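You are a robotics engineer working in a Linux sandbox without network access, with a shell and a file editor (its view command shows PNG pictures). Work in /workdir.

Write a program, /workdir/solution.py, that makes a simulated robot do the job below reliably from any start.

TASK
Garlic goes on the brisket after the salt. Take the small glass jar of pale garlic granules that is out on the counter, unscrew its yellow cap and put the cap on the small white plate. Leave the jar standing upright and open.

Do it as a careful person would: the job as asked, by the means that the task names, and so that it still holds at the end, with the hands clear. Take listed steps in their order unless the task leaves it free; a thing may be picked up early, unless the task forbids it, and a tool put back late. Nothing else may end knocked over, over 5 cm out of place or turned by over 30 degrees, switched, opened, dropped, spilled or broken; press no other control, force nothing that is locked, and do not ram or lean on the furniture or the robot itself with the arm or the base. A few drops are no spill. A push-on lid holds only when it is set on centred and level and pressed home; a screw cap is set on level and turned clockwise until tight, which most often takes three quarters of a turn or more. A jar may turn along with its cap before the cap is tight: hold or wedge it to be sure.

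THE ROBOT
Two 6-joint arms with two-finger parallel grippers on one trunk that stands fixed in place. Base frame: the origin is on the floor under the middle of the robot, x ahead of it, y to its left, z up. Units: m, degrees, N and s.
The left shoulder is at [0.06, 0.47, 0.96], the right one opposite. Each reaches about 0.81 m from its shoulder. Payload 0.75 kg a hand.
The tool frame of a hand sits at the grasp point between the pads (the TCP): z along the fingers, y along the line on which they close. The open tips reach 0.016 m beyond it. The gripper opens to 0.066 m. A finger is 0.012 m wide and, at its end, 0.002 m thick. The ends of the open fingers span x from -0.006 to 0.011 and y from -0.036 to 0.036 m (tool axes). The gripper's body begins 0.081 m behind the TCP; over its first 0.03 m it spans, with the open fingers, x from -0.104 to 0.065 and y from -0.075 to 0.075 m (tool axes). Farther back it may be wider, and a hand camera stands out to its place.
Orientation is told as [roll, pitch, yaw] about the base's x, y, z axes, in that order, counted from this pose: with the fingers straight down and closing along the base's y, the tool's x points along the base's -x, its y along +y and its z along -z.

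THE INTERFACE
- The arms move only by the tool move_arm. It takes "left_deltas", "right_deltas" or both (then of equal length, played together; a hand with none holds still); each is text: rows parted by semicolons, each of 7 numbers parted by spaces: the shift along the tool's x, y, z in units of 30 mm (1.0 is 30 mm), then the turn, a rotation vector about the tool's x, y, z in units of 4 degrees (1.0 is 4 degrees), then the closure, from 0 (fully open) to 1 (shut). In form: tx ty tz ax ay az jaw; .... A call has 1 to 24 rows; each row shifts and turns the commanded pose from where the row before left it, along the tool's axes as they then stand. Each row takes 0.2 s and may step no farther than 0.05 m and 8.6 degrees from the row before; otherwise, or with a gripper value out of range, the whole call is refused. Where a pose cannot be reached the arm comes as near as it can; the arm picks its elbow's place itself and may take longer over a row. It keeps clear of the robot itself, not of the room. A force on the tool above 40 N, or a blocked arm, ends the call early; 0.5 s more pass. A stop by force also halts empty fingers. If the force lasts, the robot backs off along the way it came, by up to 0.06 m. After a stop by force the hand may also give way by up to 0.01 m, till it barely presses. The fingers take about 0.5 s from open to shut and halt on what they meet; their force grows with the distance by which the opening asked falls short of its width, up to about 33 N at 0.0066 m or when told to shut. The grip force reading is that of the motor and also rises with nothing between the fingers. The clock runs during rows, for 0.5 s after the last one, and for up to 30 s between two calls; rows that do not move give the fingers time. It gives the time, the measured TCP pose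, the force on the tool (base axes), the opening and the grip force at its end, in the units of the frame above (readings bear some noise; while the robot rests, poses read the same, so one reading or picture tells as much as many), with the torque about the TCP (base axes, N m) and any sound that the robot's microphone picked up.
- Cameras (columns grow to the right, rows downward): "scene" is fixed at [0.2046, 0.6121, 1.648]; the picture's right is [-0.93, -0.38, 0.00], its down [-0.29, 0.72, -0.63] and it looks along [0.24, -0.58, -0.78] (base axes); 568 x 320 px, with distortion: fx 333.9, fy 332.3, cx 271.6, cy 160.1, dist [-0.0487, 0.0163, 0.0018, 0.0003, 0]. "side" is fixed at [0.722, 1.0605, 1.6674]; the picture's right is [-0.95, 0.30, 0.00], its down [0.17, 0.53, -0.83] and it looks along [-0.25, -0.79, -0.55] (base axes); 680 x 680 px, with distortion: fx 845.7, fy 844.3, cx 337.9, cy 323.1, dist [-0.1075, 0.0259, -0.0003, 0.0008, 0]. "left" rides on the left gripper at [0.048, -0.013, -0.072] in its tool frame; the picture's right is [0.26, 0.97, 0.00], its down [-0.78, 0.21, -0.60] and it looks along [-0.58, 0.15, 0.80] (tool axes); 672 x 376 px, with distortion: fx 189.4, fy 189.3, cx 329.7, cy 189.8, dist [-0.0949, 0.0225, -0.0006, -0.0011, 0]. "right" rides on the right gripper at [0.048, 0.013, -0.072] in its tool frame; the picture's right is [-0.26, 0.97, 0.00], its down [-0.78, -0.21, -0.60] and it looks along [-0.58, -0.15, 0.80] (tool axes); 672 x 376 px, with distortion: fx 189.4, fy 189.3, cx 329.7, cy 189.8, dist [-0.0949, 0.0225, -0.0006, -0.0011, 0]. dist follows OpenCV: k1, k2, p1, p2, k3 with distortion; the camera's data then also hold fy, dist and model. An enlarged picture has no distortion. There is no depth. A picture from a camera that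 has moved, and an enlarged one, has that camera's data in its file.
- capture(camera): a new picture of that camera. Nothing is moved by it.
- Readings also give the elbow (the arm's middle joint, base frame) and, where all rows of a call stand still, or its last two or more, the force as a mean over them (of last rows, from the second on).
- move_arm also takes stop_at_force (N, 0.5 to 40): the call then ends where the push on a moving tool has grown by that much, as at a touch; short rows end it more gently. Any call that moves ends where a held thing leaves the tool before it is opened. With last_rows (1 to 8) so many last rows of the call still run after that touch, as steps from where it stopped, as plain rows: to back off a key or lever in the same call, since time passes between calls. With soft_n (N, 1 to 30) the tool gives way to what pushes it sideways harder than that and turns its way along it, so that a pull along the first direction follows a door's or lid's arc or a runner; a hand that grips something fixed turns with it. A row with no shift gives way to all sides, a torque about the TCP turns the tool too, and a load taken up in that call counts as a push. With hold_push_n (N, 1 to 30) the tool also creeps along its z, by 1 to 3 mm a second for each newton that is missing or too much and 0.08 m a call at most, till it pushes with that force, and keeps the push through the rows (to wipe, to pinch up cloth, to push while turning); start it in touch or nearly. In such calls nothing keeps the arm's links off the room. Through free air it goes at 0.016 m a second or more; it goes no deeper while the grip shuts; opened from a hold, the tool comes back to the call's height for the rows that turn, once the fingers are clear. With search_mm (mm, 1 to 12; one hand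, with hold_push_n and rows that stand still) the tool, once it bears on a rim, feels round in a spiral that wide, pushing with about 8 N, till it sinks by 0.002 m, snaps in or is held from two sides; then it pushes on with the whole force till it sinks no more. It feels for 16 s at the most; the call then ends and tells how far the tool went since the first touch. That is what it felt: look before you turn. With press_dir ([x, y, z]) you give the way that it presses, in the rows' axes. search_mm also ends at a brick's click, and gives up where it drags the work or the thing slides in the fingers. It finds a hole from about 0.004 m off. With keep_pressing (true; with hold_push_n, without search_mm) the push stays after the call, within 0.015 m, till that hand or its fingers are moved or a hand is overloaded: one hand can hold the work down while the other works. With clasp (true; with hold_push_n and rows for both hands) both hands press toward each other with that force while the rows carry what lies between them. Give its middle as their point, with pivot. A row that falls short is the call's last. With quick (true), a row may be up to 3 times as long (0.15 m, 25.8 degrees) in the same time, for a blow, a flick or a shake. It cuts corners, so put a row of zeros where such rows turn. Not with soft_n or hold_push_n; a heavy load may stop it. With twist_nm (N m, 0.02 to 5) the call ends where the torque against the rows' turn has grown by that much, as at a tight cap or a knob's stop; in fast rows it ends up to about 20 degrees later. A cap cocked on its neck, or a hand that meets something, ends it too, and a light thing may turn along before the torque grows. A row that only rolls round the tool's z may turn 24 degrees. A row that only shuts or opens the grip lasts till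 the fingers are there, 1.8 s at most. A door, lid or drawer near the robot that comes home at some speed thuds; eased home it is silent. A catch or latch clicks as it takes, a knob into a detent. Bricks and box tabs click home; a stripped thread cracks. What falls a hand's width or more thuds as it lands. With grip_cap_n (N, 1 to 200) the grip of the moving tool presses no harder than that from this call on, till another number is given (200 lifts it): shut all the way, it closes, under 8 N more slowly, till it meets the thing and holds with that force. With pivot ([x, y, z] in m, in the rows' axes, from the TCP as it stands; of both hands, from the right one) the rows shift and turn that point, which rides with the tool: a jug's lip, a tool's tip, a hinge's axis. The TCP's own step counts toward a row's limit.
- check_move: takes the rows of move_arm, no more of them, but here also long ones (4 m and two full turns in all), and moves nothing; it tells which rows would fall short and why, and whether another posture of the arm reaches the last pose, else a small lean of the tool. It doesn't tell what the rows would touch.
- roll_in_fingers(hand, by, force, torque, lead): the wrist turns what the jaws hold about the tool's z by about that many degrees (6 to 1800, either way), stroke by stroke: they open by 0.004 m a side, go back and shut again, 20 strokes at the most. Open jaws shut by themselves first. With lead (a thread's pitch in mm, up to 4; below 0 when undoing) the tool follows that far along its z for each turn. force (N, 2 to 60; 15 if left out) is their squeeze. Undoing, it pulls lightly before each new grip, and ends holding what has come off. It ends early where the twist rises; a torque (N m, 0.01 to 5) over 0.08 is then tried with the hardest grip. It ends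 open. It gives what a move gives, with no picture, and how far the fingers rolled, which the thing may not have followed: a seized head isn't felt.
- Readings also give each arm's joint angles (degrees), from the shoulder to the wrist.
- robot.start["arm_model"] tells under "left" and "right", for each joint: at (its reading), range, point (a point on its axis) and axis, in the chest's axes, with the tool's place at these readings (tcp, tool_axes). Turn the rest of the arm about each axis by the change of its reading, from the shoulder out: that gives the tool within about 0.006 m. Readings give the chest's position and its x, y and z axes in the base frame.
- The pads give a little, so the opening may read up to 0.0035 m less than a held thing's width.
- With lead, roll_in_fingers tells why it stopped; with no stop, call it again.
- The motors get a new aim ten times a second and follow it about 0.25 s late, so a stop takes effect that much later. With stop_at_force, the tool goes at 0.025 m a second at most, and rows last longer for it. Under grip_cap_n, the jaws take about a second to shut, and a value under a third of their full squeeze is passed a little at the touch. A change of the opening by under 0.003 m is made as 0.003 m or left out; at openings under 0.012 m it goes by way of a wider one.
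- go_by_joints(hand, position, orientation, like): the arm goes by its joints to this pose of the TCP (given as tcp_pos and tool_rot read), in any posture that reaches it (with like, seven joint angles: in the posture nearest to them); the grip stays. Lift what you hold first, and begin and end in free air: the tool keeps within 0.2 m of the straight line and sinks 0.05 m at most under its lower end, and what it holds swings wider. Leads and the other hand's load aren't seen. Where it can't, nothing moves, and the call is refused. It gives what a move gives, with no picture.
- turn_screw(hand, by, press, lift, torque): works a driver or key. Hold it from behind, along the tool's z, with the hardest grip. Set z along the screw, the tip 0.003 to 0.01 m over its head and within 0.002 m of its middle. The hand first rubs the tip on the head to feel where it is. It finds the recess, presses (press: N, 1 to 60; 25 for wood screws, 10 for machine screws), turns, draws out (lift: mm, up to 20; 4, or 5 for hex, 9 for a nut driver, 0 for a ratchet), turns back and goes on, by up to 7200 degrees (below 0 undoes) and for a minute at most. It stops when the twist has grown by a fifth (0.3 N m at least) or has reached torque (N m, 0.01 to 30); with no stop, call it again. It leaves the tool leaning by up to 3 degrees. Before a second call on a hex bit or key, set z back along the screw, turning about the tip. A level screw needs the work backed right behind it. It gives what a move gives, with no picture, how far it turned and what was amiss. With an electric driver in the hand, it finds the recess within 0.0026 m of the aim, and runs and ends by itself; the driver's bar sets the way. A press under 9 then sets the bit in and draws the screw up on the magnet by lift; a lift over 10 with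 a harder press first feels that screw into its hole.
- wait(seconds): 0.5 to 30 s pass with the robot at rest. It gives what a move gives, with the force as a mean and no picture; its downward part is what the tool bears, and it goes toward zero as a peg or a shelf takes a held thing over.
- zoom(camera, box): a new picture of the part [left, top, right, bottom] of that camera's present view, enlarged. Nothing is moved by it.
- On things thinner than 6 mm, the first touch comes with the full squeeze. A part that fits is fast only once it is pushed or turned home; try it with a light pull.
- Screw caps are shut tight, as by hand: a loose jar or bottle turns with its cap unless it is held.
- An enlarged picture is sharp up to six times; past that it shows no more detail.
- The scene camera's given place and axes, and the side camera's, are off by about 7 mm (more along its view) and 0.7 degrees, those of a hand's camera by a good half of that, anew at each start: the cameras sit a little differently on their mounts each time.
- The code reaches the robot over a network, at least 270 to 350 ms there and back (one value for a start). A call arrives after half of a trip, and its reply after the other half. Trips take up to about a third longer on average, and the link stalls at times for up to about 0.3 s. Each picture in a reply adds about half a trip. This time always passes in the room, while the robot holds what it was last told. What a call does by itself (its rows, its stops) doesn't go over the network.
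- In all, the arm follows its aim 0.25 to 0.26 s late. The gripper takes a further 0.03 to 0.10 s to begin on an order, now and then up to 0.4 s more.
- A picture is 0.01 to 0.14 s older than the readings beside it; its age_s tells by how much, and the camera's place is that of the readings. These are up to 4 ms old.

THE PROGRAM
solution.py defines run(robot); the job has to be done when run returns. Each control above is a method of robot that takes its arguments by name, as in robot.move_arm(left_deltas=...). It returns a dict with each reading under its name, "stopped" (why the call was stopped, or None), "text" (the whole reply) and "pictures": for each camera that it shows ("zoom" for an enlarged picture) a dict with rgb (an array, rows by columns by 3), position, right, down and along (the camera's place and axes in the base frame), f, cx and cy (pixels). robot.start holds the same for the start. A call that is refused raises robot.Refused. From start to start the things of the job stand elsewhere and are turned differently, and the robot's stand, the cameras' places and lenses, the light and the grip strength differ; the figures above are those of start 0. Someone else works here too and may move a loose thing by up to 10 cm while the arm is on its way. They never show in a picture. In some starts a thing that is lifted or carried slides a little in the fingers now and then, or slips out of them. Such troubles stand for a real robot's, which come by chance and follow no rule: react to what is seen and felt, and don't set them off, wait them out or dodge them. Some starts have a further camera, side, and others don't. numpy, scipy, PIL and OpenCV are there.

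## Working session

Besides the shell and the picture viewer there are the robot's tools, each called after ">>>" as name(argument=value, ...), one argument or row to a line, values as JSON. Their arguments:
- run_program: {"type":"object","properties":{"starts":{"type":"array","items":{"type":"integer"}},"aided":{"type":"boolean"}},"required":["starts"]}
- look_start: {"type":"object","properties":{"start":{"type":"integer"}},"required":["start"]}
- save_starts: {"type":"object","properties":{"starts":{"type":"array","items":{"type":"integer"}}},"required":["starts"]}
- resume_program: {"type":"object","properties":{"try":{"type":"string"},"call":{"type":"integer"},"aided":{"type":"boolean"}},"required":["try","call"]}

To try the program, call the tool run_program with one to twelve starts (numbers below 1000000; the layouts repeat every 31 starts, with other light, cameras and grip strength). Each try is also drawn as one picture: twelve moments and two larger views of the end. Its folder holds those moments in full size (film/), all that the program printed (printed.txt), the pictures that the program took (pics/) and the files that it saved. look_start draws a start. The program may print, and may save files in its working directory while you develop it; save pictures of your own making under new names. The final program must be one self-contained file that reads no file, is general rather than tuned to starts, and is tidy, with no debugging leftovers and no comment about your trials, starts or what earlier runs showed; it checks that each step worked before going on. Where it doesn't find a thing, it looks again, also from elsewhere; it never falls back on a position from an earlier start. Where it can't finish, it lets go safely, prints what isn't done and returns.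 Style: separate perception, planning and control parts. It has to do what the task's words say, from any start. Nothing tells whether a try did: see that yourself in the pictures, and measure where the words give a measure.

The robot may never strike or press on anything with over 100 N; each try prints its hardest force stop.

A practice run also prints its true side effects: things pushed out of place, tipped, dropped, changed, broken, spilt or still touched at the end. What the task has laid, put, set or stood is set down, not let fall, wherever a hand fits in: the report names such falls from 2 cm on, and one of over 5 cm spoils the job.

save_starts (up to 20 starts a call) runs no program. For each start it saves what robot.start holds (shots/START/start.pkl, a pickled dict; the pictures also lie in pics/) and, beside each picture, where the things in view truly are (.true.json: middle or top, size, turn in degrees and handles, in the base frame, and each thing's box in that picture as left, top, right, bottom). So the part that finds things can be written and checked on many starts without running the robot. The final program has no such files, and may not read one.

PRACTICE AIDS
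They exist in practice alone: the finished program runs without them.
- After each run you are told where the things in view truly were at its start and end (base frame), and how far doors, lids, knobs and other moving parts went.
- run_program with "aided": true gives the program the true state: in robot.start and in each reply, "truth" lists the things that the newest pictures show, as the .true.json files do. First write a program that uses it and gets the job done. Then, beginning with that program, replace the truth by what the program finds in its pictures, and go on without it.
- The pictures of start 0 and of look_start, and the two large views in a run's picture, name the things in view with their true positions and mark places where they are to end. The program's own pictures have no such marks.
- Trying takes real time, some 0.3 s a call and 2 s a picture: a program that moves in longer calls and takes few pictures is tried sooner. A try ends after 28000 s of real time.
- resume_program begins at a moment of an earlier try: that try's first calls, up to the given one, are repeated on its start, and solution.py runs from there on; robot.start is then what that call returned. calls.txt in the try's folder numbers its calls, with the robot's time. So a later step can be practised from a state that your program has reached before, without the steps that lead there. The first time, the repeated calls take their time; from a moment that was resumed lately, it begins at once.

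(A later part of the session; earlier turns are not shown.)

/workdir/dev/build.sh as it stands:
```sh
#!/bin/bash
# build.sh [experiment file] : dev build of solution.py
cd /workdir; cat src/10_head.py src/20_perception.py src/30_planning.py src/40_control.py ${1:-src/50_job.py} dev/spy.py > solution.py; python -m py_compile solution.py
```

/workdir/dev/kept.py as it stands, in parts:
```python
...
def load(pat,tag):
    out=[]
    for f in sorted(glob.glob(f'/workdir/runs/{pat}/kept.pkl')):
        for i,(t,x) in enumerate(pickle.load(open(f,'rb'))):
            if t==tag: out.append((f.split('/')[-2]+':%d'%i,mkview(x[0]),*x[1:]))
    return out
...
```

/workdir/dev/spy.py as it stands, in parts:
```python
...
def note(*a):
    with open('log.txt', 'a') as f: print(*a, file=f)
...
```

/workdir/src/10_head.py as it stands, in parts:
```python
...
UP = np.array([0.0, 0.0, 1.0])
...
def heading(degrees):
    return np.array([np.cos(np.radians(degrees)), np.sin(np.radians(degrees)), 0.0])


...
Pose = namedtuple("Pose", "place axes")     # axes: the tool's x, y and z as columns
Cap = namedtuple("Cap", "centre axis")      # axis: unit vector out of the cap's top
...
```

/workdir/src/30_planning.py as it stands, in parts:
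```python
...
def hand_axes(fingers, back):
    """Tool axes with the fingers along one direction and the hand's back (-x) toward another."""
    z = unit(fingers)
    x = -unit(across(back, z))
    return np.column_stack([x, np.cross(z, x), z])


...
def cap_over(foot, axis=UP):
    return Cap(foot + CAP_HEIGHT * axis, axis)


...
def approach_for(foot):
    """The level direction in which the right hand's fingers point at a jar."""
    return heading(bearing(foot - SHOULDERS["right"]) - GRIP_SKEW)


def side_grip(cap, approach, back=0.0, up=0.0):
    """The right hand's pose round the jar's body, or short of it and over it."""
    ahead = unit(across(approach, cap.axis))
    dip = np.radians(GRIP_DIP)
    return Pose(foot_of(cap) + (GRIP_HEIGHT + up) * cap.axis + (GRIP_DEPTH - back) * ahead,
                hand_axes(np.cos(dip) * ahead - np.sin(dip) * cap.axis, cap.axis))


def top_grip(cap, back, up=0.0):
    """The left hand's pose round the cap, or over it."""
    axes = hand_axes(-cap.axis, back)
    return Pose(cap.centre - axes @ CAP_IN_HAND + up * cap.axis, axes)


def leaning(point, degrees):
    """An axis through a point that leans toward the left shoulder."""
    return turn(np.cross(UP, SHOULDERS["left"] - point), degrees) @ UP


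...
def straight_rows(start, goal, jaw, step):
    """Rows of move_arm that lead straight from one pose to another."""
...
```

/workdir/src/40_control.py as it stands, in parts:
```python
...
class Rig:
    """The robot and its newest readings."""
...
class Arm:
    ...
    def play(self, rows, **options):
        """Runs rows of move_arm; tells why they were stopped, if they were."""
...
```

```bash
cd /workdir && cat > dev/fric.py <<'E'
import pickle,glob,numpy as np,sys
from scipy.spatial.transform import Rotation as Ro
np.set_printoptions(suppress=True,precision=2,linewidth=200)
J6=[0,1,3,4,5,6]
class Chain:
    def __init__(s,m,chest):
        s.at=np.array(m['at'])[J6]; s.ax=np.array(m['axis'])[J6]; s.ax/=np.linalg.norm(s.ax,axis=1)[:,None]
        s.pt=np.array(m['point'])[J6]+chest; s.tcp=np.array(m['tcp'])+chest; s.R=np.array(m['tool_axes']).T
    def fk(s,q):
        R=np.eye(3); t=np.zeros(3); A=[];P=[]
        for a,p,d in zip(s.ax,s.pt,np.radians(q-s.at)):
            A.append(R@a); P.append(R@p+t)
            r=Ro.from_rotvec(a*d).as_matrix(); t=t+R@(p-r@p); R=R@r
        p=R@s.tcp+t; A=np.array(A); P=np.array(P)
        return p,R@s.R,np.vstack([np.cross(A,p-P).T,A.T])
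    def ik(s,p,R,q):
        q=q.copy()
        for _ in range(8):
            pp,RR,J=s.fk(q); e=np.r_[p-pp,Ro.from_matrix(R@RR.T).as_rotvec()]
            q+=np.degrees(np.linalg.solve(J.T@J+1e-7*np.eye(6),J.T@e))
        return q
def pose(r,h): return np.array(r[h+'_tcp_pos']),Ro.from_euler('xyz',r[h+'_tool_rot'],degrees=True).as_matrix()*[-1,1,-1]
def series(d,h):
    s,c=pickle.load(open(d+'/calls.pkl','rb')); ch=Chain(s['arm_model'][h],np.array(s['chest position']))
    cp,cR=pose(s,h); ok=True; q0=np.array(s[h+'_joint angles'])[J6]; out=[]
    for n,(name,k,r) in enumerate(c):
        if h+'_deltas' not in k: continue
        for row in k[h+'_deltas'].split(';'):
            v=np.array(row.split(),float); cp=cp+cR@v[:3]*.03; cR=cR@Ro.from_rotvec(np.radians(v[3:6]*4)).as_matrix()
        if 'hold_push_n' in k or r['stopped']: ok=False
        q=np.array(r[h+'_joint angles'])[J6]; p,R=pose(r,h); fp,fR,J=ch.fk(q)
        qc=ch.ik(cp,cR,q); qm=ch.ik(p,R,q); tau=J.T@np.r_[r[h+'_force'],r[h+'_wrist_torque']]
        out.append(dict(n=n,ok=ok,q=q,dq=q-q0,e=qc-qm,tau=tau,fkerr=(fp-p)*1000,gap=r[h+'_finger_gap'],k=k,p=p,cp=cp.copy(),r=r)); q0=q
    return out
if __name__=='__main__':
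    for o in series(sys.argv[1],sys.argv[2]):
        print(o['n'],int(o['ok']),'dq',o['dq'],'e',o['e'],'tau',o['tau'],'fk',o['fkerr'].round(0),o['gap'])
E
python dev/fric.py runs/009_start1 right | head -30; python dev/fric.py runs/009_start1 left | head -50
```

```text
1 1 dq [ -2.5  19.9 -32.2   0.2  11.3 -14.3] e [   -2.88   650.44 -1296.21   -11.76   646.06   -31.66] tau [-0.15  1.41  2.73 -0.11  3.17  0.07] fk [-0.  0. -0.] 0.0659
2 1 dq [ 10.1 -27.2  81.8 -90.2 -86.3  56.9] e [ -8.17  10.79 -12.73  -7.18 -22.25  -0.99] tau [ 1.45 -1.   -2.46 -0.6  -0.64  0.04] fk [ 1. -0.  1.] 0.0659
3 1 dq [ 0.   2.3  4.2 -9.6  0.5 12.1] e [ -8.02  11.23 -13.11 -18.78 -20.21   9.15] tau [ 0.18 -2.86 -2.73 -0.68 -0.06  0.04] fk [ 0. -0.  0.] 0.0659
4 1 dq [ -3.7  12.1  -1.2 -13.9   0.1  15.9] e [ -6.2   12.01 -18.06 -21.69 -17.78  10.52] tau [-0.96 -1.96  2.22  0.71  0.92  0.02] fk [ 0. -1.  0.] 0.0659
5 1 dq [-0.1  0.2 -0.9 -0.1 -0.1  0.2] e [ -6.13  11.89 -18.12 -22.08 -18.2   11.28] tau [-1.04 -1.35  2.19  0.69  1.22  0.  ] fk [ 0. -0. -1.] 0.0659
6 1 dq [-3.3  7.1 -8.3 -3.9 -2.7  1.9] e [ -4.16  13.85 -22.65 -16.63 -18.46   6.97] tau [-1.07 -1.91  2.16  0.73  1.35  0.08] fk [-0.  0.  0.] 0.0659
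7 1 dq [ -2.5   5.8 -10.2   2.5  -3.4  -5.3] e [ -2.51  16.81 -29.26   3.9  -19.83 -12.54] tau [-1.01 -1.41  2.57  0.76  1.34  0.09] fk [-0.  0.  0.] 0.0659
8 1 dq [-0.1  0.2 -0.3  0.  -0.2 -0.3] e [ -2.41  16.65 -29.     4.19 -19.62 -12.57] tau [-0.03 -1.29  1.95  0.36  1.   -0.1 ] fk [ 0. -0. -1.] 0.0395
10 1 dq [ 0.  -0.2 -1.1  5.2 -1.1 -5.7] e [ -2.39  14.85 -29.03  12.45 -19.23 -20.56] tau [-0.46  4.66  2.84  0.59 -0.3   0.02] fk [0. 0. 0.] 0.0395
11 1 dq [ 0.  -1.4 -0.1  0.2 -0.4 -0.4] e [ -2.43  14.23 -28.72  11.97 -19.21 -19.41] tau [ 0.96  5.96  3.13  0.51 -1.08 -0.03] fk [-0.  0. -0.] 0.0395
12 1 dq [ 0.  -0.8  0.   0.2  0.  -0.3] e [ -2.45  14.27 -28.51  11.17 -19.11 -18.34] tau [ 1.18  6.16  2.84  0.5  -1.52  0.01] fk [ 0. -0. -0.] 0.0395
13 1 dq [11.3 -2.9  4.9 -3.8  2.2  2.9] e [ -4.8    6.69 -13.27 -25.03 -17.36  17.42] tau [ 1.64  4.82 -1.07 -0.32 -2.21  0.07] fk [-0.  0.  0.] 0.0395
14 0 dq [ 0.   0.8  1.4 -6.1  2.   7.1] e [ -4.89   5.94 -14.68 -19.01 -19.4   10.34] tau [ 0.19 -2.52 -2.3  -0.44  0.02  0.05] fk [ 0.  0. -0.] 0.0395
15 0 dq [ 0.1  2.6  0.9 -4.8  2.3  5.7] e [ -4.93   3.23 -15.5  -14.11 -21.75   4.51] tau [ 0.24 -3.84 -2.55 -0.46  0.4   0.06] fk [-0.  0.  0.] 0.0395
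16 0 dq [ 0.   0.   0.  -0.1  0.2  0.1] e [ -4.94   3.2  -15.53 -13.96 -21.88   4.45] tau [ 0.53 -4.03 -2.14 -0.33  0.42  0.12] fk [ 0. -0.  1.] 0.0395
17 0 dq [-0.1 -0.2 -2.   7.  -3.3 -7.6] e [ -4.76   3.5  -17.01   3.37 -22.75 -13.04] tau [ 0.07 -1.68 -0.6  -0.07  0.62  0.05] fk [-0.  0.  1.] 0.0395
18 0 dq [-0.2 -0.1 -0.4  1.4 -0.9 -1.5] e [ -4.66   3.46 -17.45   7.77 -22.35 -17.4 ] tau [ 0.57 -0.46  0.31  0.12  0.31  0.13] fk [ 1. -0.  0.] 0.0395
19 0 dq [ 0.1  0.  -0.2  0.9 -0.2 -0.9] e [ -4.66   3.19 -17.31   6.38 -22.06 -16.08] tau [-0.79  0.27  0.74  0.31  0.23  0.14] fk [-0.  1.  0.] 0.0395
20 0 dq [ 0.   0.   0.1 -0.1  0.1 -0.1] e [ -4.68   2.87 -17.15   3.2  -22.02 -12.7 ] tau [ 0.57  1.08 -1.07 -0.23 -0.94  0.05] fk [-0.  0. -0.] 0.0395
21 0 dq [ 0.   0.   0.1 -0.7  0.2  0.7] e [ -4.69   2.56 -17.17   1.49 -22.14 -10.74] tau [ 0.59  2.35 -0.85 -0.18 -1.17  0.06] fk [-0.  0. -0.] 0.0395
22 0 dq [ 0.   0.5  0.6 -4.6  1.5  5.3] e [ -4.71   2.05 -17.75   5.78 -23.62 -15.85] tau [-0.31 -4.04 -2.08 -0.22  0.56  0.12] fk [-0.  0.  0.] 0.0395
54 0 dq [ 0.  -0.3 -0.4  3.6 -0.8 -3.7] e [ -4.83   1.7  -18.31  18.55 -23.82 -28.67] tau [-0.43 -1.61 -1.33 -0.12  0.76  0.16] fk [ 0. -0.  0.] 0.0394
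55 0 dq [ 0.  -0.1 -0.1  0.8 -0.6 -1. ] e [ -4.87   1.56 -18.66  21.22 -23.65 -31.21] tau [ 0.94 -0.75 -1.54 -0.22  0.05  0.16] fk [-0.  0. -0.] 0.0394
56 0 dq [-0.2 -0.1  0.1 -0.9 -0.4  0.6] e [ -4.75   1.35 -18.93  21.32 -23.26 -30.88] tau [ 1.94  0.26 -2.34 -0.55 -0.56  0.06] fk [ 0. -0.  0.] 0.0394
57 0 dq [ 0.1 -0.1  0.   1.1  0.1 -0.8] e [ -4.7    1.18 -19.02  19.85 -22.81 -29.47] tau [ 0.08  1.97  0.29  0.11 -0.76  0.14] fk [-0.  0.  0.] 0.0394
58 0 dq [ 0.   0.   0.1 -0.9  0.4  0.7] e [ -4.63   1.05 -19.24  17.85 -23.02 -27.25] tau [ 0.68  2.37 -1.11 -0.25 -1.36  0.07] fk [-0.  0. -0.] 0.0394
59 0 dq [ 0.   0.7  0.6 -4.8  1.8  5.5] e [ -4.62   0.33 -19.79  22.57 -24.78 -32.6 ] tau [-0.27 -4.32 -3.19 -0.51  0.52  0.07] fk [-0.  0. -0.] 0.0394
72 0 dq [ 0.   0.   0.  -0.1  0.3  0.2] e [ -4.64   0.26 -19.82  22.81 -25.05 -32.87] tau [ 0.07  0.19  0.5   0.06  0.07 -0.04] fk [ 0. -0.  1.] 0.0659
73 0 dq [ 0.5 -0.8  3.1 -0.6  1.3  1.5] e [ -4.81  -2.09 -17.74  13.78 -25.62 -24.58] tau [ 0.22 -0.47 -4.25 -0.72 -1.    0.14] fk [-0.  0.  1.] 0.0659
74 0 dq [ 0.9 -0.3  1.   0.9  0.1 -0.8] e [ -5.44  -3.04 -18.22  12.06 -25.88 -22.8 ] tau [ 1.08  2.29 -1.99 -0.58 -1.46  0.01] fk [0. 0. 0.] 0.0659
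0 1 dq [-38.  -20.1  12.4   0.4   8.3 -82.6] e [ 0.24 -0.86 -0.47 -0.4   0.25 -0.2 ] tau [ 0.23  1.52  1.25  0.12 -0.8   0.04] fk [-0.  0. -0.] 0.0659
9 1 dq [ 0.2 -0.8 -0.5 -0.3  0.3 -0.3] e [ 0.9  -0.63 -0.03 -0.67 -0.21  0.36] tau [-0.46  0.58 -2.47 -0.29 -1.37 -0.04] fk [-0.  0.  0.] 0.0659
23 1 dq [ 39.9  30.2 -19.9  -2.2 -10.1 -56.7] e [ 0.12  0.47 -0.18 -0.04 -0.08 -0.22] tau [-0.57  1.78  5.29 -0.08  2.98 -0.01] fk [-0.  0.  0.] 0.0659
24 1 dq [  1.7  15.  -13.8  -3.   -2.9   1.4] e [ 0.18  0.31 -0.09 -0.09 -0.45  0.09] tau [-0.75  2.75  5.95  0.02  4.3  -0.09] fk [-0.  0. -0.] 0.0659
25 1 dq [ -0.1   0.1   7.4  -0.3  -7.7 -38.9] e [-0.01 -0.91  1.1   0.08 -0.68 -0.4 ] tau [ 0.34 -3.88 -6.92 -0.14 -3.96  0.07] fk [-0. -0. -0.] 0.0659
26 1 dq [-0.2 -1.   1.7  0.1 -0.7 -0.2] e [-0.09 -1.3   0.72  0.25 -0.16 -0.76] tau [ 0.02 -2.55 -6.88 -0.27 -4.64  0.07] fk [-0.  0.  0.] 0.0659
27 1 dq [ 0.   0.   0.1  0.1  0.3 -0.7] e [-0.1  -1.64  0.32  0.28 -0.07 -0.32] tau [ 0.15  1.72 -0.1   0.17 -1.34  0.1 ] fk [-0. -0. -0.] 0.0659
28 1 dq [ 0.  -0.1 -0.6  0.1  0.6  0.1] e [-0.13 -1.89  0.43  0.18 -0.44  0.05] tau [-0.51  1.11 -1.93 -0.33 -2.3   0.  ] fk [-0.  0.  0.] 0.0659
29 1 dq [ 0.1 -0.4  0.4  0.1 -0.5  0.7] e [ 0.09 -2.05  0.91 -0.06 -0.64  0.1 ] tau [-0.08 -1.07 -5.98 -0.2  -4.49 -0.01] fk [-0.  0. -1.] 0.0659
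30 1 dq [-0.1 -0.4  0.4 -0.1 -0.2  0. ] e [ 0.16 -1.73  0.48  0.1  -0.41  0.05] tau [-0.42 -0.72 -5.41 -0.39 -4.11 -0.09] fk [-0.  0.  0.] 0.0378
31 1 dq [ 0.2 -0.2  0.2  0.  -0.4 79.6] e [ 0.   -1.47  0.05  0.12  0.24  0.43] tau [ 0.4  -0.2  -2.22  0.04 -2.19 -0.08] fk [-0.  0. -0.] 0.0378
32 1 dq [0.  0.  0.  0.  0.2 0.5] e [ 0.01 -1.39 -0.04  0.15  0.06 -0.06] tau [ 0.08  1.45 -0.31  0.07 -1.34 -0.01] fk [-0. -0. -0.] 0.0658
33 1 dq [  0.   -0.1  -0.2   0.    0.3 -79.9] e [ 0.06 -0.88 -0.    0.05 -0.04 -0.26] tau [-0.06 -1.33 -3.86 -0.27 -2.42  0.04] fk [ 0.  1. -0.] 0.0658
34 1 dq [ 0.2  0.   0.  -0.1  0.  -0.1] e [ 0.01 -0.4   0.08  0.08 -0.18 -0.37] tau [-0.58  0.43  1.04 -0.09  0.71  0.03] fk [-0. -0. -0.] 0.0658
35 1 dq [ 0.   0.   0.   0.  -0.1 -0.2] e [-0.04  0.09  0.17  0.1  -0.31 -0.28] tau [0.27 0.12 1.11 0.13 1.13 0.03] fk [-0. -0. -0.] 0.0658
36 1 dq [-0.1  0.1  0.   0.  -0.1  0. ] e [-0.05  0.52  0.13  0.06 -0.17 -0.18] tau [-0.26 -0.26  1.53 -0.22  1.56 -0.07] fk [0. 0. 0.] 0.0658
37 1 dq [ 0.   0.7 -0.3  0.1  0.3  0. ] e [ 0.03  0.34 -0.01 -0.   -0.09  0.08] tau [-0.58  2.22  5.96  0.07  3.84 -0.03] fk [0. 0. 0.] 0.0658
38 1 dq [ 0.1  0.1 -0.1  0.   0.1  0. ] e [ 0.1   0.11 -0.06 -0.07 -0.05  0.32] tau [-0.61  1.44  4.1  -0.04  2.83 -0.02] fk [-0. -0. -0.] 0.0658
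39 1 dq [0.  0.  0.  0.  0.1 0.5] e [ 0.15 -0.1  -0.1  -0.13 -0.08  0.06] tau [-0.52  2.71  5.63  0.08  3.28 -0.04] fk [-1.  0. -0.] 0.0658
40 1 dq [ 0.1  0.  -0.3 -0.2  0.2 -0.1] e [ 0.14 -0.34  0.22 -0.1  -0.37 -0.14] tau [-0.3   0.7   0.85  0.02  0.5   0.01] fk [-0.  0. -0.] 0.0658
41 1 dq [-0.1  0.   0.  -0.4  0.   0. ] e [ 0.16 -0.39  0.29  0.38 -0.53 -0.13] tau [-0.52 -1.21 -1.05 -0.18 -0.07  0.04] fk [ 0.  0. -0.] 0.0376
42 1 dq [ 0.   0.  -0.2  0.2 -0.1 79.5] e [ 0.18 -0.27  0.12  0.22 -0.04  0.29] tau [-0.97 -0.74 -1.12 -0.11 -0.38 -0.01] fk [ 0. -0. -0.] 0.0376
43 1 dq [ 0.  -0.1  0.   0.3  0.   0.1] e [ 0.17 -0.27  0.12 -0.06 -0.06  0.26] tau [-0.29  0.15  0.31 -0.24  0.26 -0.03] fk [0. 0. 1.] 0.0656
44 1 dq [  0.1   0.    0.1  -0.1   0.2 -79.1] e [ 0.04 -0.44  0.47  0.05 -0.45 -0.45] tau [0.06 1.47 2.79 0.19 1.36 0.05] fk [0. 0. 0.] 0.0656
45 1 dq [ 0.   0.   0.2 -0.3 -0.1 -0.2] e [ 0.12 -0.44  0.36  0.39 -0.43 -0.28] tau [-0.76 -0.78  0.29 -0.43  0.48  0.06] fk [-0. -0. -0.] 0.0374
46 1 dq [ 0.  -0.1 -0.1  0.1 -0.1 79.2] e [ 0.1  -0.25  0.08  0.28  0.06  0.6 ] tau [-0.37 -0.6  -1.97 -0.22 -1.31 -0.13] fk [-0.  0.  0.] 0.0374
47 1 dq [ 0.1  0.  -0.1  0.2  0.1  0.5] e [ 0.01 -0.36  0.32  0.02 -0.28  0.01] tau [-1.    2.11  3.81 -0.16  1.95 -0.03] fk [ 0. -0.  0.] 0.0659
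48 1 dq [  0.    0.    0.1   0.1  -0.1 -79.8] e [-0.18 -0.3   0.22  0.09 -0.2  -0.48] tau [ 0.26 -1.79 -3.77 -0.13 -2.12  0.04] fk [-0.  0. -0.] 0.0659
49 1 dq [-0.2  0.   0.  -0.2  0.3 -0.1] e [ 0.02 -0.27  0.08  0.25 -0.45 -0.29] tau [-0.27  0.54  1.24 -0.08  1.01  0.05] fk [0. 0. 0.] 0.0374
50 1 dq [ 0.   0.1 -0.5  0.2  0.3 79.1] e [ 0.07 -0.43  0.53  0.01 -0.54  0.59] tau [ 0.4  -0.06 -0.2   0.2   0.08 -0.05] fk [-0.  0.  0.] 0.0374
51 1 dq [ 0.1  0.1 -2.5  0.   2.5  0.2] e [ 0.11 -0.3  -0.12  0.09 -0.1   0.29] tau [-0.56  2.84  4.89 -0.03  2.64 -0.  ] fk [-0. -0. -0.] 0.0374
52 1 dq [ 0.1  0.  -3.2  0.   2.8 -0.1] e [ 0.12 -0.14  0.26  0.01 -0.31  0.22] tau [-0.22  3.05  5.46  0.18  3.16 -0.  ] fk [ 0.  0. -0.] 0.0374
53 1 dq [  0.5 -14.1  19.7  -0.1  -4.4   0.9] e [ 0.07 -1.62  1.03  0.05 -0.73  0.17] tau [ 0.02 -0.9  -5.26 -0.28 -3.33 -0.07] fk [ 0. -0.  1.] 0.0374
60 1 dq [-18.    3.9  -7.1   5.7   2.5  37. ] e [-0.26  0.56 -0.35  0.1  -0.01  0.1 ] tau [0.69 1.63 5.57 0.25 3.65 0.01] fk [-0.  0. -0.] 0.0374
61 1 dq [-0.2  2.1 -1.5  0.   0.8 55. ] e [ 0.04  0.37 -0.03 -0.25 -0.21  0.15] tau [ 0.08  2.05  5.61  0.09  3.27 -0.04] fk [ 0. -0. -0.] 0.0374
62 1 dq [-3.   4.   4.3 -0.1 -8.6 -2.4] e [-0.08  0.4   0.79 -0.55 -0.8   0.03] tau [ 0.6  -2.26 -2.05  0.37 -0.22  0.04] fk [ 0.  1. -0.] 0.0374
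63 1 dq [-2.4  4.5  0.3 -0.4 -4.8 -2. ] e [-0.25  0.72  0.25 -0.45 -0.45 -0.44] tau [ 0.2  -2.64 -2.2   0.19 -0.2   0.05] fk [0. 0. 1.] 0.0374
64 0 dq [-0.1  0.8  2.2  0.  -3.  -0.1] e [-0.1  -0.05 -1.91 -0.46  2.62 -0.29] tau [ 0.56 -2.79 -2.21  0.36 -0.1   0.05] fk [-0. -0.  0.] 0.0374
65 0 dq [ 0.   0.3  1.1  0.  -1.4  0. ] e [-0.11 -0.32 -2.96 -0.39  4.01 -0.32] tau [ 0.04 -4.12 -3.35  0.08 -0.38  0.06] fk [-1. -0. -0.] 0.0374
66 0 dq [ 0.   0.   0.   0.  -0.1  0. ] e [-0.09 -0.35 -2.93 -0.39  4.01 -0.3 ] tau [ 0.23 -2.91 -1.15  0.07  0.58  0.02] fk [-1. -0. -0.] 0.0374
67 0 dq [-0.1  0.   0.  -0.1 -0.1  0. ] e [-0.09 -0.37 -2.97 -0.39  4.07 -0.3 ] tau [ 0.25 -2.6  -2.12  0.19 -0.14  0.05] fk [0. 1. 0.] 0.0659
68 0 dq [ 0.1  0.  -5.3  0.1  7.2 -0.5] e [-0.06 -0.94 -4.54 -0.18  4.75 -0.26] tau [0.15 2.68 3.88 0.1  1.58 0.05] fk [-0. -0.  0.] 0.0659
69 0 dq [ 0.   0.  -0.8  0.1  0.7  0. ] e [-0.05 -2.04 -4.49 -0.19  4.38 -0.17] tau [ 0.3   3.7   2.29  0.03 -0.3  -0.01] fk [-0.  0. -0.] 0.0659
70 0 dq [ 0.  -1.4 -0.1  0.1 -0.4  0. ] e [-0.08 -1.76 -4.45 -0.22  4.47 -0.13] tau [ 0.17 -0.7  -5.54 -0.04 -4.02 -0.01] fk [ 0. -0.  1.] 0.0659
71 0 dq [ 2.9 -7.3  2.3  0.   4.7  3. ] e [ 0.26 -0.88 -5.46 -0.36  5.47  0.23] tau [-0.38  0.5  -3.3  -0.1  -3.33 -0.05] fk [ 0.  0. -0.] 0.0659
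```

```bash
cd /workdir && cat > dev/exp3.py <<'E'

J6=[0,1,3,4,5,6]
Ro=Rotation
class Chain:
    def __init__(s,m,chest):
        s.at=np.array(m['at'])[J6]; s.ax=np.array(m['axis'])[J6]; s.ax/=np.linalg.norm(s.ax,axis=1)[:,None]
        s.pt=np.array(m['point'])[J6]+chest; s.tcp=np.array(m['tcp'])+chest; s.R=np.array(m['tool_axes']).T
    def fk(s,q):
        R=np.eye(3); t=np.zeros(3); A=[];P=[]
        for a,p,d in zip(s.ax,s.pt,np.radians(q-s.at)):
            A.append(R@a); P.append(R@p+t)
            r=Ro.from_rotvec(a*d).as_matrix(); t=t+R@(p-r@p); R=R@r
        p=R@s.tcp+t; A=np.array(A); P=np.array(P)
        return p,Ro.from_matrix(R@s.R).as_matrix(),np.vstack([np.cross(A,p-P).T,A.T])
    def ik(s,p,R,q):
        q=q.copy()
        for _ in range(8):
            pp,RR,J=s.fk(q); e=np.r_[p-pp,Ro.from_matrix(R@RR.T).as_rotvec()]
            q+=np.degrees(np.linalg.solve(J.T@J+1e-7*np.eye(6),J.T@e))
        return q
def run(robot):
    rig=Rig(robot)
    for arm,goals in ((rig.left,[Pose(np.array([.30,.42,1.17]),hand_axes(-UP,heading(-45))),top_grip(Cap(np.array([.39,.07,1.07]),leaning(np.array([.39,.07,1.07]),20)),heading(-100)),Pose(np.array([.45,.25,1.05]),hand_axes(-UP,heading(0))),Pose(np.array([.30,.42,1.17]),hand_axes(-UP,heading(-45)))]),
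                      (rig.right,[Pose(np.array([.33,-.15,1.16]),hand_axes(-UP,heading(30)))]+[side_grip(cap_over(np.array([x,y,1.05])),approach_for(np.array([x,y,0]))) for x,y in((.4,-.15),(.4,.05),(.52,.04))])):
        ch=Chain(robot.start['arm_model'][arm.name],np.array(robot.start['chest position']))
        cmd=arm.pose
        Q=lambda: np.array(rig.reply[arm.name+'_joint angles'])[J6]
        for g in goals:
            arm.play(straight_rows(cmd,g,0,.03)); cmd=g
            qc=ch.ik(*cmd,Q())
            note('POSE',arm.name,Q(),qc-Q())
            sg=np.array([1,-1,1,1,1,1])
            for d in [3,-3,3]+[-.4]*9+[.4]*9:
                qc=qc+d*sg; g2=Pose(*ch.fk(qc)[:2]); q0=Q()
                arm.play(straight_rows(cmd,g2,0,.02)); cmd=g2
                note('E',d,'dq',(Q()-q0).round(1),'e',(qc-ch.ik(*arm.pose,Q())).round(2))
E
dev/build.sh dev/exp3.py
```

```text
(no output)
```

>>> run_program(
  starts=[1,2,3,5],
  aided=true,
)

```text
start 1: the program ran to its end; ended at 211 s after 176 calls; force stops 0; side effects: none; picture: runs/010_start1/film.png
truly, at the start (base frame, m): spice jar middle [0.478, 0.038, 0.96], turned 61.0 degrees; side plate middle [0.473, 0.223, 0.92], turned -108.0 degrees; lid middle [0.478, 0.038, 1.004], turned 61.0 degrees
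truly, at the end (base frame, m): spice jar middle [0.478, 0.038, 0.96], turned 61.0 degrees; side plate middle [0.473, 0.223, 0.92], turned -108.0 degrees; lid middle [0.478, 0.038, 1.004], turned 61.0 degrees; pepper lid middle [0.702, -0.166, 1.039], turned -125.0 degrees; jar of black pepper middle [0.702, -0.166, 0.977], turned -125.0 degrees; paper towel on the roll middle [0.659, -0.343, 1.066], its own corners [[0.583, -0.379, 0.93], [0.563, -0.358, 1.2], [0.707, -0.398, 1.201], [0.707, -0.399, 0.93]], 5% lying open
truly, parts that move: mixer tap spout turns from 0 (shut) to 60 (open) degrees: 0 at the start, 0 to 0 on the way, 0 at the end

start 2: the program ran to its end; ended at 215 s after 176 calls; force stops 0; side effects: none; picture: runs/010_start2/film.png
truly, at the start (base frame, m): spice jar middle [0.524, -0.098, 0.96], turned 142.0 degrees; side plate middle [0.436, 0.111, 0.92], turned 160.0 degrees; lid middle [0.524, -0.098, 1.004], turned 142.0 degrees
truly, at the end (base frame, m): spice jar middle [0.524, -0.098, 0.96], turned 142.0 degrees; side plate middle [0.436, 0.111, 0.92], turned 160.0 degrees; lid middle [0.524, -0.098, 1.004], turned 142.0 degrees; pepper lid middle [0.753, -0.266, 1.039], turned -125.0 degrees; jar of black pepper middle [0.753, -0.266, 0.977], turned -125.0 degrees; cap of the dish soap middle [0.672, 0.58, 1.117], turned 80.0 degrees
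truly, parts that move: mixer tap spout turns from 0 (shut) to 60 (open) degrees: 0 at the start, 0 to 0 on the way, 0 at the end

start 3: the program ran to its end; ended at 214 s after 176 calls; force stops 0; side effects: none; picture: runs/010_start3/film.png
truly, at the start (base frame, m): spice jar middle [0.508, -0.145, 0.96], turned 28.0 degrees; side plate middle [0.502, 0.158, 0.92], turned 135.0 degrees; lid middle [0.508, -0.145, 1.004], turned 28.0 degrees; cap of the dish soap middle [0.672, 0.63, 1.117], turned 80.0 degrees; tap lever middle [0.69, 0.53, 0.98], turned to -0.0 degrees (shut 0.0, open 40.0); bottle of dish soap middle [0.672, 0.63, 1.017], turned 80.0 degrees; mixer tap spout middle [0.768, 0.47, 1.181], turned to 0.0 degrees (shut 0.0, open 60.0); sponge middle [0.67, 0.75, 0.927]
truly, at the end (base frame, m): spice jar middle [0.508, -0.145, 0.96], turned 28.0 degrees; side plate middle [0.502, 0.158, 0.92], turned 135.0 degrees; lid middle [0.508, -0.145, 1.004], turned 28.0 degrees; pepper lid middle [0.752, -0.216, 1.039], turned -125.0 degrees; jar of black pepper middle [0.752, -0.216, 0.977], turned -125.0 degrees
truly, parts that move: tap lever turns from 0 (shut) to 40 (open) degrees: -0 at the start, -0 to -0 on the way, -0 at the end; mixer tap spout turns from 0 (shut) to 60 (open) degrees: 0 at the start, 0 to 0 on the way, 0 at the end

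start 5: the program ran to its end; ended at 206 s after 176 calls; force stops 0; side effects: none; picture: runs/010_start5/film.png
truly, at the start (base frame, m): spice jar middle [0.391, -0.093, 0.96], turned -34.0 degrees; side plate middle [0.389, 0.172, 0.92], turned 12.0 degrees; lid middle [0.391, -0.093, 1.004], turned -34.0 degrees; paper towel on the roll middle [0.639, -0.383, 1.067], its own corners [[0.706, -0.399, 0.93], [0.707, -0.398, 1.201], [0.648, -0.315, 1.204], [0.653, -0.314, 0.933]], 3% lying open; paper towel on the roll middle [0.659, -0.343, 1.066], its own corners [[0.583, -0.379, 0.93], [0.563, -0.358, 1.2], [0.707, -0.398, 1.201], [0.707, -0.399, 0.93]], 5% lying open; roll of paper towels middle [0.658, -0.37, 1.069], turned -90.0 degrees; wooden towel holder middle [0.658, -0.37, 1.089], turned -65.0 degrees; pepper lid middle [0.702, -0.166, 1.039], turned -125.0 degrees; jar of black pepper middle [0.702, -0.166, 0.977], turned -125.0 degrees
truly, at the end (base frame, m): spice jar middle [0.391, -0.093, 0.96], turned -34.0 degrees; side plate middle [0.389, 0.172, 0.92], turned 12.0 degrees; lid middle [0.391, -0.093, 1.004], turned -34.0 degrees; pepper lid middle [0.702, -0.166, 1.039], turned -125.0 degrees; jar of black pepper middle [0.702, -0.166, 0.977], turned -125.0 degrees; paper towel on the roll middle [0.659, -0.343, 1.066], its own corners [[0.583, -0.379, 0.93], [0.563, -0.358, 1.2], [0.707, -0.398, 1.201], [0.707, -0.399, 0.93]], 5% lying open; cap of the dish soap middle [0.622, 0.68, 1.117], turned 80.0 degrees
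truly, parts that move: tap lever turns from 0 (shut) to 40 (open) degrees: -0 at the start, -0 to -0 on the way, -0 at the end; mixer tap spout turns from 0 (shut) to 60 (open) degrees: 0 at the start, 0 to 0 on the way, 0 at the end
```

```bash
cd /workdir && grep -E '^(POSE|E )|STOP' runs/010_start1/log.txt | sed -E 's/ +/ /g' | awk 'NR>22 && NR<=44 || NR>132 && NR<=154'; python - <<'E'
import re,numpy as np,glob
np.set_printoptions(suppress=True,precision=2,linewidth=200)
for d in sorted(glob.glob('runs/010_*')):
    L=[l for l in open(d+'/log.txt') if l.startswith(('POSE','E '))]
    print(d)
    for i in range(0,len(L),22):
        b=L[i:i+22]; e=np.array([[float(x) for x in re.findall(r'-?\d+\.\d*',l.split(' e ')[1])] for l in b[1:]])
        sg=np.array([1,-1,1,1,1,1])
        pl=(e[0]+e[2])/2; mi=e[1]
        print(b[0].split()[1][0],re.findall(r'\[.*?\]',b[0])[0][:32].ljust(33),'half',(pl-mi)/2*sg,'mid',(pl+mi)/2,'slow half',(e[-2:].mean(0)-e[10:12].mean(0))/2*sg)
E
```

```text
POSE left [ 50.6 17.5 65. -0.3 77.8 -50.5] [ 0.0832 0.9527 -1.0844 0.1845 -0.1407 -0.6027]
E 3 dq [ 3. -0.3 1.4 2.9 2.7 2.4] e [ 0.12 -1.78 0.51 0.22 0.19 0.02]
E -3 dq [-2.7 0.5 -1.8 -2.6 -2.5 -2.9] e [-0.21 0.67 -0.57 -0.12 -0.4 -0.13]
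E 3 dq [ 2.5 -0.4 1.7 2.7 2.5 2.5] e [ 0.32 -1.86 0.61 0.11 0.17 0.42]
E -0.4 dq [ 0. -0.2 0.2 -0.1 0. 0. ] e [-0.13 -1.33 0.06 -0.2 -0.28 -0.02]
E -0.4 dq [-0.3 0. 0. -0.8 -0.5 -0.2] e [-0.26 -0.87 -0.35 0.36 -0.17 -0.25]
E -0.4 dq [-0.3 0. -0.6 -0.1 0. -0.4] e [-0.3 -0.36 -0.33 -0.02 -0.48 -0.2 ]
E -0.4 dq [-0.4 0. -0.3 -0.4 -0.4 -0.6] e [-0.32 0.02 -0.37 0.03 -0.47 -0.03]
E -0.4 dq [-0.5 0. -0.3 -0.3 -0.4 -0.1] e [-0.16 0.32 -0.3 -0.14 -0.59 -0.28]
E -0.4 dq [-0.4 0.2 -0.4 -0.7 -0.6 -0.5] e [-0.2 0.54 -0.42 0.12 -0.38 -0.14]
E -0.4 dq [-0.5 0.5 -0.6 0. -0.3 -0.6] e [-0.11 0.41 -0.25 -0.23 -0.38 -0.01]
E -0.4 dq [-0.4 0.4 -0.2 -0.4 -0.4 -0.5] e [-0.14 0.46 -0.44 -0.21 -0.36 0.11]
E -0.4 dq [-0.3 0.3 -0.4 -0.7 -0.5 -0.1] e [-0.25 0.57 -0.4 0.11 -0.24 -0.21]
E 0.4 dq [ 0.2 0. -0.1 0. 0. 0.2] e [-0. 0.08 0.11 0.54 0.06 -0.05]
E 0.4 dq [0.3 0.1 0. 0.5 0.4 0.4] e [ 0.1 -0.29 0.43 0.4 0.15 0.01]
E 0.4 dq [0.3 0. 0.4 0.5 0.3 0.5] e [ 0.15 -0.72 0.5 0.3 0.18 -0.12]
E 0.4 dq [0.3 0. 0.7 0.5 0.3 0.2] e [ 0.26 -1.1 0.16 0.26 0.34 0.05]
E 0.4 dq [ 0.7 -0.1 0.1 0. 0.6 0.7] e [ 0.01 -1.52 0.58 0.59 0.09 -0.2 ]
E 0.4 dq [ 0.3 -0.1 0.5 0.7 0.3 0. ] e [ 0.09 -1.73 0.35 0.31 0.23 0.11]
E 0.4 dq [ 0.4 -0.5 0.6 0.3 0.1 0.5] e [ 0.14 -1.65 0.26 0.36 0.4 0.09]
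E 0.4 dq [ 0.4 -0.6 0.6 0.3 0.2 0.6] e [ 0.1 -1.5 0.06 0.46 0.64 -0.1 ]
E 0.4 dq [ 0.3 -0.3 0.2 0.5 0.7 0.5] e [ 0.14 -1.62 0.24 0.41 0.32 -0.16]
POSE right [ 66. 18.5 84.3 -82.1 30.6 89.9] [ 0.0949 0.9177 -0.7206 -0.2629 -0.2151 0.1783]
E 3 dq [ 3.1 -0.4 1.8 2.2 2.8 3.3] e [ 0. -1.73 0.5 0.37 -0.04 -0.02]
E -3 dq [-2.7 0.6 -2.1 -2.3 -2.5 -2.6] e [-0.32 0.76 -0.47 -0.26 -0.47 -0.44]
E 3 dq [ 2.7 -0.5 2.1 2.6 2.4 2.3] e [ 0.04 -1.73 0.43 0.27 0.1 0.12]
E -0.4 dq [ 0. -0.1 0. -0.3 0.1 0.3] e [-0.43 -1.32 -0.03 0.29 -0.47 -0.64]
E -0.4 dq [-0.6 0. 0. -0.3 -0.7 -0.5] e [-0.17 -0.89 -0.38 0.2 -0.03 -0.6 ]
E -0.4 dq [-0.2 0. -0.3 -0.9 -0.1 0. ] e [-0.36 -0.46 -0.45 0.55 -0.39 -0.79]
E -0.4 dq [-0.5 0. -0.2 -0.4 -0.7 -0.2] e [-0.25 -0.03 -0.66 0.53 -0.08 -0.97]
E -0.4 dq [-0.4 0. -0.7 0.4 0. -1.6] e [-0.28 0.29 -0.3 -0.38 -0.44 0.2 ]
E -0.4 dq [-0.5 0.1 -0.5 -0.4 -0.7 -0.2] e [-0.25 0.6 -0.22 -0.33 -0.23 0.11]
E -0.4 dq [-0.2 0.3 -0.2 -0.9 0. -0.2] e [-0.39 0.64 -0.48 0.32 -0.65 -0.41]
E -0.4 dq [-0.6 0.5 -0.5 0.1 -0.8 -0.5] e [-0.2 0.68 -0.38 -0.1 -0.15 -0.19]
E -0.4 dq [-0.4 0.3 -0.1 -1. -0.6 -0.1] e [-0.18 0.72 -0.61 0.44 -0.03 -0.6 ]
E 0.4 dq [ 0. 0.2 -0.3 0.6 0. -0.1] e [0.14 0.17 0.03 0.27 0.32 0. ]
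E 0.4 dq [ 0.6 0. 0.2 -0.1 0.7 1.1] e [ 0.04 -0.21 0.21 0.8 0.07 -0.77]
E 0.4 dq [ 0.2 -0.1 0.5 0.3 0. 0.3] e [ 0.23 -0.61 0.12 0.86 0.47 -0.58]
E 0.4 dq [ 0.6 0. 0.1 0.9 1. -0.1] e [ 0.01 -1.02 0.44 0.26 -0.14 -0.02]
E 0.4 dq [0.3 0. 0.5 0.1 0.1 0.3] e [ 0.12 -1.36 0.31 0.47 0.17 0.15]
E 0.4 dq [ 0.5 -0.2 0.6 0.2 0.4 0.8] e [ 0.04 -1.61 0.18 0.84 0.18 -0.47]
E 0.4 dq [ 0.4 -0.3 0. 1.3 0.5 -0.3] e [ 0.07 -1.63 0.54 -0.22 0.1 0.37]
E 0.4 dq [ 0.2 -0.4 0.4 0.3 0.1 0. ] e [ 0.14 -1.71 0.6 -0.1 0.32 0.71]
E 0.4 dq [ 0.5 -0.4 0.5 0.2 0.7 1.2] e [ 0.07 -1.71 0.54 0. 0.15 0.15]
runs/010_start1
l [ 11.4 -17.2  87.7   0.4 110.3 -  half [0.18 0.66 0.43 0.29 0.47 0.13] mid [ 0.93  0.2  -0.38 -0.63  0.09  0.75] slow half [0.19 0.63 0.37 0.21 0.33 0.17]
l [ 50.6  17.5  65.   -0.3  77.8 -  half [0.21 1.25 0.56 0.14 0.29 0.17] mid [ 0.01 -0.57 -0.    0.02 -0.11  0.04] slow half [ 0.16  1.04  0.29  0.24  0.39 -0.04]
l [29.5 17.3 68.4  0.2 93.8 29.1]   half [0.13 0.97 0.33 0.24 0.3  0.21] mid [ 0.13 -0.65  0.18 -0.27 -0.15  0.07] slow half [0.15 0.92 0.17 0.26 0.44 0.03]
l [ 11.6 -17.2  87.2   0.4 110.  -  half [0.23 0.6  0.29 0.25 0.5  0.3 ] mid [ 0.74  0.1  -0.22 -0.49  0.09  0.45] slow half [0.11 0.64 0.36 0.27 0.32 0.13]
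r [ 49.9  17.2  46.2   0.2 116.     half [0.05 1.01 0.39 0.42 0.34 0.17] mid [ 0.06  0.07 -0.56 -0.14  0.29  0.13] slow half [0.12 1.   0.3  0.3  0.32 0.1 ]
r [ 57.3  -8.9 119.  -93.6  34.3 1  half [ 0.29  0.94  0.59 -0.02  0.43  0.41] mid [-0.02  0.08 -0.38  0.47  0.05 -0.77] slow half [0.16 0.85 0.35 0.18 0.23 0.07]
r [ 66.   18.5  84.3 -82.1  30.6    half [0.17 1.25 0.47 0.29 0.25 0.24] mid [-0.15 -0.48 -0.    0.03 -0.22 -0.2 ] slow half [ 0.15  1.21  0.53 -0.11  0.16  0.41]
r [ 56.3  32.4  62.1 -68.6  31.6    half [ 0.17  1.35  0.45  0.3   0.35 -0.04] mid [-0.07 -0.78  0.05 -0.12 -0.08 -0.01] slow half [ 0.1   1.37  0.55 -0.06  0.06  0.41]
runs/010_start2
l [ 11.2 -17.   87.2   0.8 110.2 -  half [0.18 0.62 0.43 0.25 0.41 0.14] mid [ 1.33  0.05 -0.22 -0.66  0.04  1.17] slow half [0.05 0.54 0.34 0.3  0.38 0.08]
l [ 50.2  17.5  65.2   0.1  77.4 -  half [0.15 1.05 0.31 0.28 0.52 0.11] mid [ 0.07 -0.47  0.   -0.1  -0.15  0.12] slow half [0.13 0.98 0.37 0.35 0.33 0.07]
l [29.3 17.6 67.9  0.4 94.1 28.8]   half [0.22 0.97 0.27 0.14 0.49 0.19] mid [ 0.29 -0.65  0.21 -0.38 -0.06  0.41] slow half [ 0.16  0.92  0.32  0.28  0.37 -0.02]
l [ 10.8 -17.1  87.4   0.8 110.  -  half [0.22 0.52 0.23 0.38 0.55 0.29] mid [ 1.33  0.07 -0.23 -0.83  0.13  1.07] slow half [0.1  0.53 0.27 0.26 0.35 0.09]
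r [ 49.6  17.3  46.4   0.1 115.9    half [0.15 1.08 0.41 0.33 0.19 0.29] mid [ 0.3  -0.68  0.55 -0.31 -0.47  0.14] slow half [0.12 0.95 0.2  0.16 0.14 0.19]
r [ 57.4  -8.7 118.8 -92.7  34.4 1  half [0.22 0.84 0.34 0.32 0.35 0.22] mid [ 0.31 -0.13  0.04 -0.47  0.24  0.24] slow half [ 0.12  0.96  0.49 -0.02  0.16  0.34]
r [ 66.2  19.2  83.5 -81.7  31.1    half [0.2  1.21 0.51 0.29 0.33 0.23] mid [-0.02 -0.82  0.13 -0.29 -0.23  0.12] slow half [ 0.1   1.19  0.39  0.34  0.09 -0.03]
r [ 56.2  32.4  61.9 -67.4  31.8    half [0.11 1.39 0.6  0.1  0.2  0.42] mid [-0.01 -0.94  0.27 -0.63 -0.24  0.54] slow half [ 0.17  1.24  0.27  0.33  0.33 -0.02]
runs/010_start3
l [ 11.6 -16.9  87.   -0.1 110.4 -  half [0.3  0.68 0.44 0.31 0.36 0.36] mid [-0.29 -0.11  0.14  0.1  -0.17 -0.31] slow half [ 0.01  0.57  0.2   0.28  0.51 -0.09]
l [ 51.1  18.1  64.6  -1.1  78.  -  half [0.03 1.3  0.69 0.36 0.16 0.14] mid [-0.46 -1.11  0.24  0.79 -0.25 -0.22] slow half [0.03 1.19 0.53 0.29 0.2  0.06]
l [29.6 17.3 68.2 -0.5 94.  29.1]   half [0.11 0.98 0.44 0.18 0.2  0.13] mid [-0.33 -0.82  0.05  0.57  0.09 -0.08] slow half [0.12 0.96 0.24 0.19 0.26 0.  ]
l [ 12.2 -17.5  88.1  -0.2 110.  -  half [0.16 0.76 0.36 0.27 0.43 0.29] mid [-0.44  0.19 -0.07  0.3   0.05 -0.4 ] slow half [-0.03  0.79  0.55  0.27  0.07 -0.16]
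r [ 49.7  17.4  46.1   0.  116.2    half [0.01 1.03 0.39 0.27 0.4  0.21] mid [ 0.12 -0.83  0.58 -0.09 -0.31  0.04] slow half [ 0.3   0.74 -0.27  0.07  0.57  0.26]
r [ 57.5  -8.6 118.8 -93.2  34.7 1  half [ 0.25  0.99  0.38  0.57  0.45 -0.24] mid [-0.05 -0.3   0.09 -0.27 -0.08  0.04] slow half [0.15 0.79 0.34 0.04 0.23 0.22]
r [ 66.6  18.7  84.2 -82.9  31.7    half [0.25 1.38 0.74 0.19 0.32 0.33] mid [-0.09 -0.76  0.18 -0.3  -0.3   0.45] slow half [ 0.2   1.27  0.62 -0.21  0.17  0.6 ]
r [ 56.1  32.7  61.6 -67.7  31.7    half [0.17 1.45 0.7  0.06 0.21 0.4 ] mid [-0.07 -0.96  0.38 -0.55 -0.26  0.51] slow half [0.09 1.33 0.46 0.21 0.09 0.04]
runs/010_start5
l [ 10.9 -17.4  87.4   0.6 110.2 -  half [0.26 0.5  0.35 0.3  0.44 0.31] mid [ 1.58  0.09 -0.33 -0.94  0.08  1.29] slow half [0.09 0.55 0.36 0.38 0.34 0.17]
l [ 50.4  17.2  65.1   0.1  77.7 -  half [0.17 0.98 0.38 0.22 0.39 0.35] mid [ 0.13 -0.26 -0.05 -0.11 -0.16  0.18] slow half [0.1  1.05 0.39 0.32 0.22 0.06]
l [29.3 17.  68.8  0.5 93.6 28.9]   half [0.14 0.9  0.35 0.19 0.43 0.17] mid [ 0.4  -0.33 -0.14 -0.68  0.03  0.46] slow half [0.15 1.08 0.62 0.27 0.14 0.02]
l [ 10.6 -17.2  87.5   0.9 110.1 -  half [0.18 0.68 0.58 0.29 0.25 0.19] mid [ 1.38  0.4  -0.69 -0.8   0.34  1.01] slow half [0.12 0.61 0.38 0.29 0.31 0.07]
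r [ 49.8  17.8  45.7   0.1 116.4    half [0.24 1.09 0.48 0.06 0.31 0.21] mid [-0.25 -0.73  0.42  0.3  -0.29 -0.18] slow half [0.07 0.83 0.11 0.26 0.37 0.16]
r [ 57.7  -8.4 118.8 -93.4  34.9 1  half [0.29 0.82 0.46 0.27 0.45 0.21] mid [-0.15 -0.16 -0.04 -0.32 -0.27  0.45] slow half [ 0.3   0.81  0.4   0.15  0.42 -0.02]
r [ 66.1  19.1  84.4 -83.5  31.     half [0.12 1.17 0.5  0.14 0.14 0.26] mid [-0.22 -0.92  0.02  0.32 -0.3   0.08] slow half [ 0.06  1.17  0.29  0.26 -0.   -0.14]
r [ 56.3  32.5  62.5 -69.1  31.6    half [0.13 1.34 0.52 0.24 0.23 0.27] mid [-0.08 -1.11  0.11 -0.02 -0.13  0.2 ] slow half [0.16 1.21 0.35 0.14 0.21 0.09]
```

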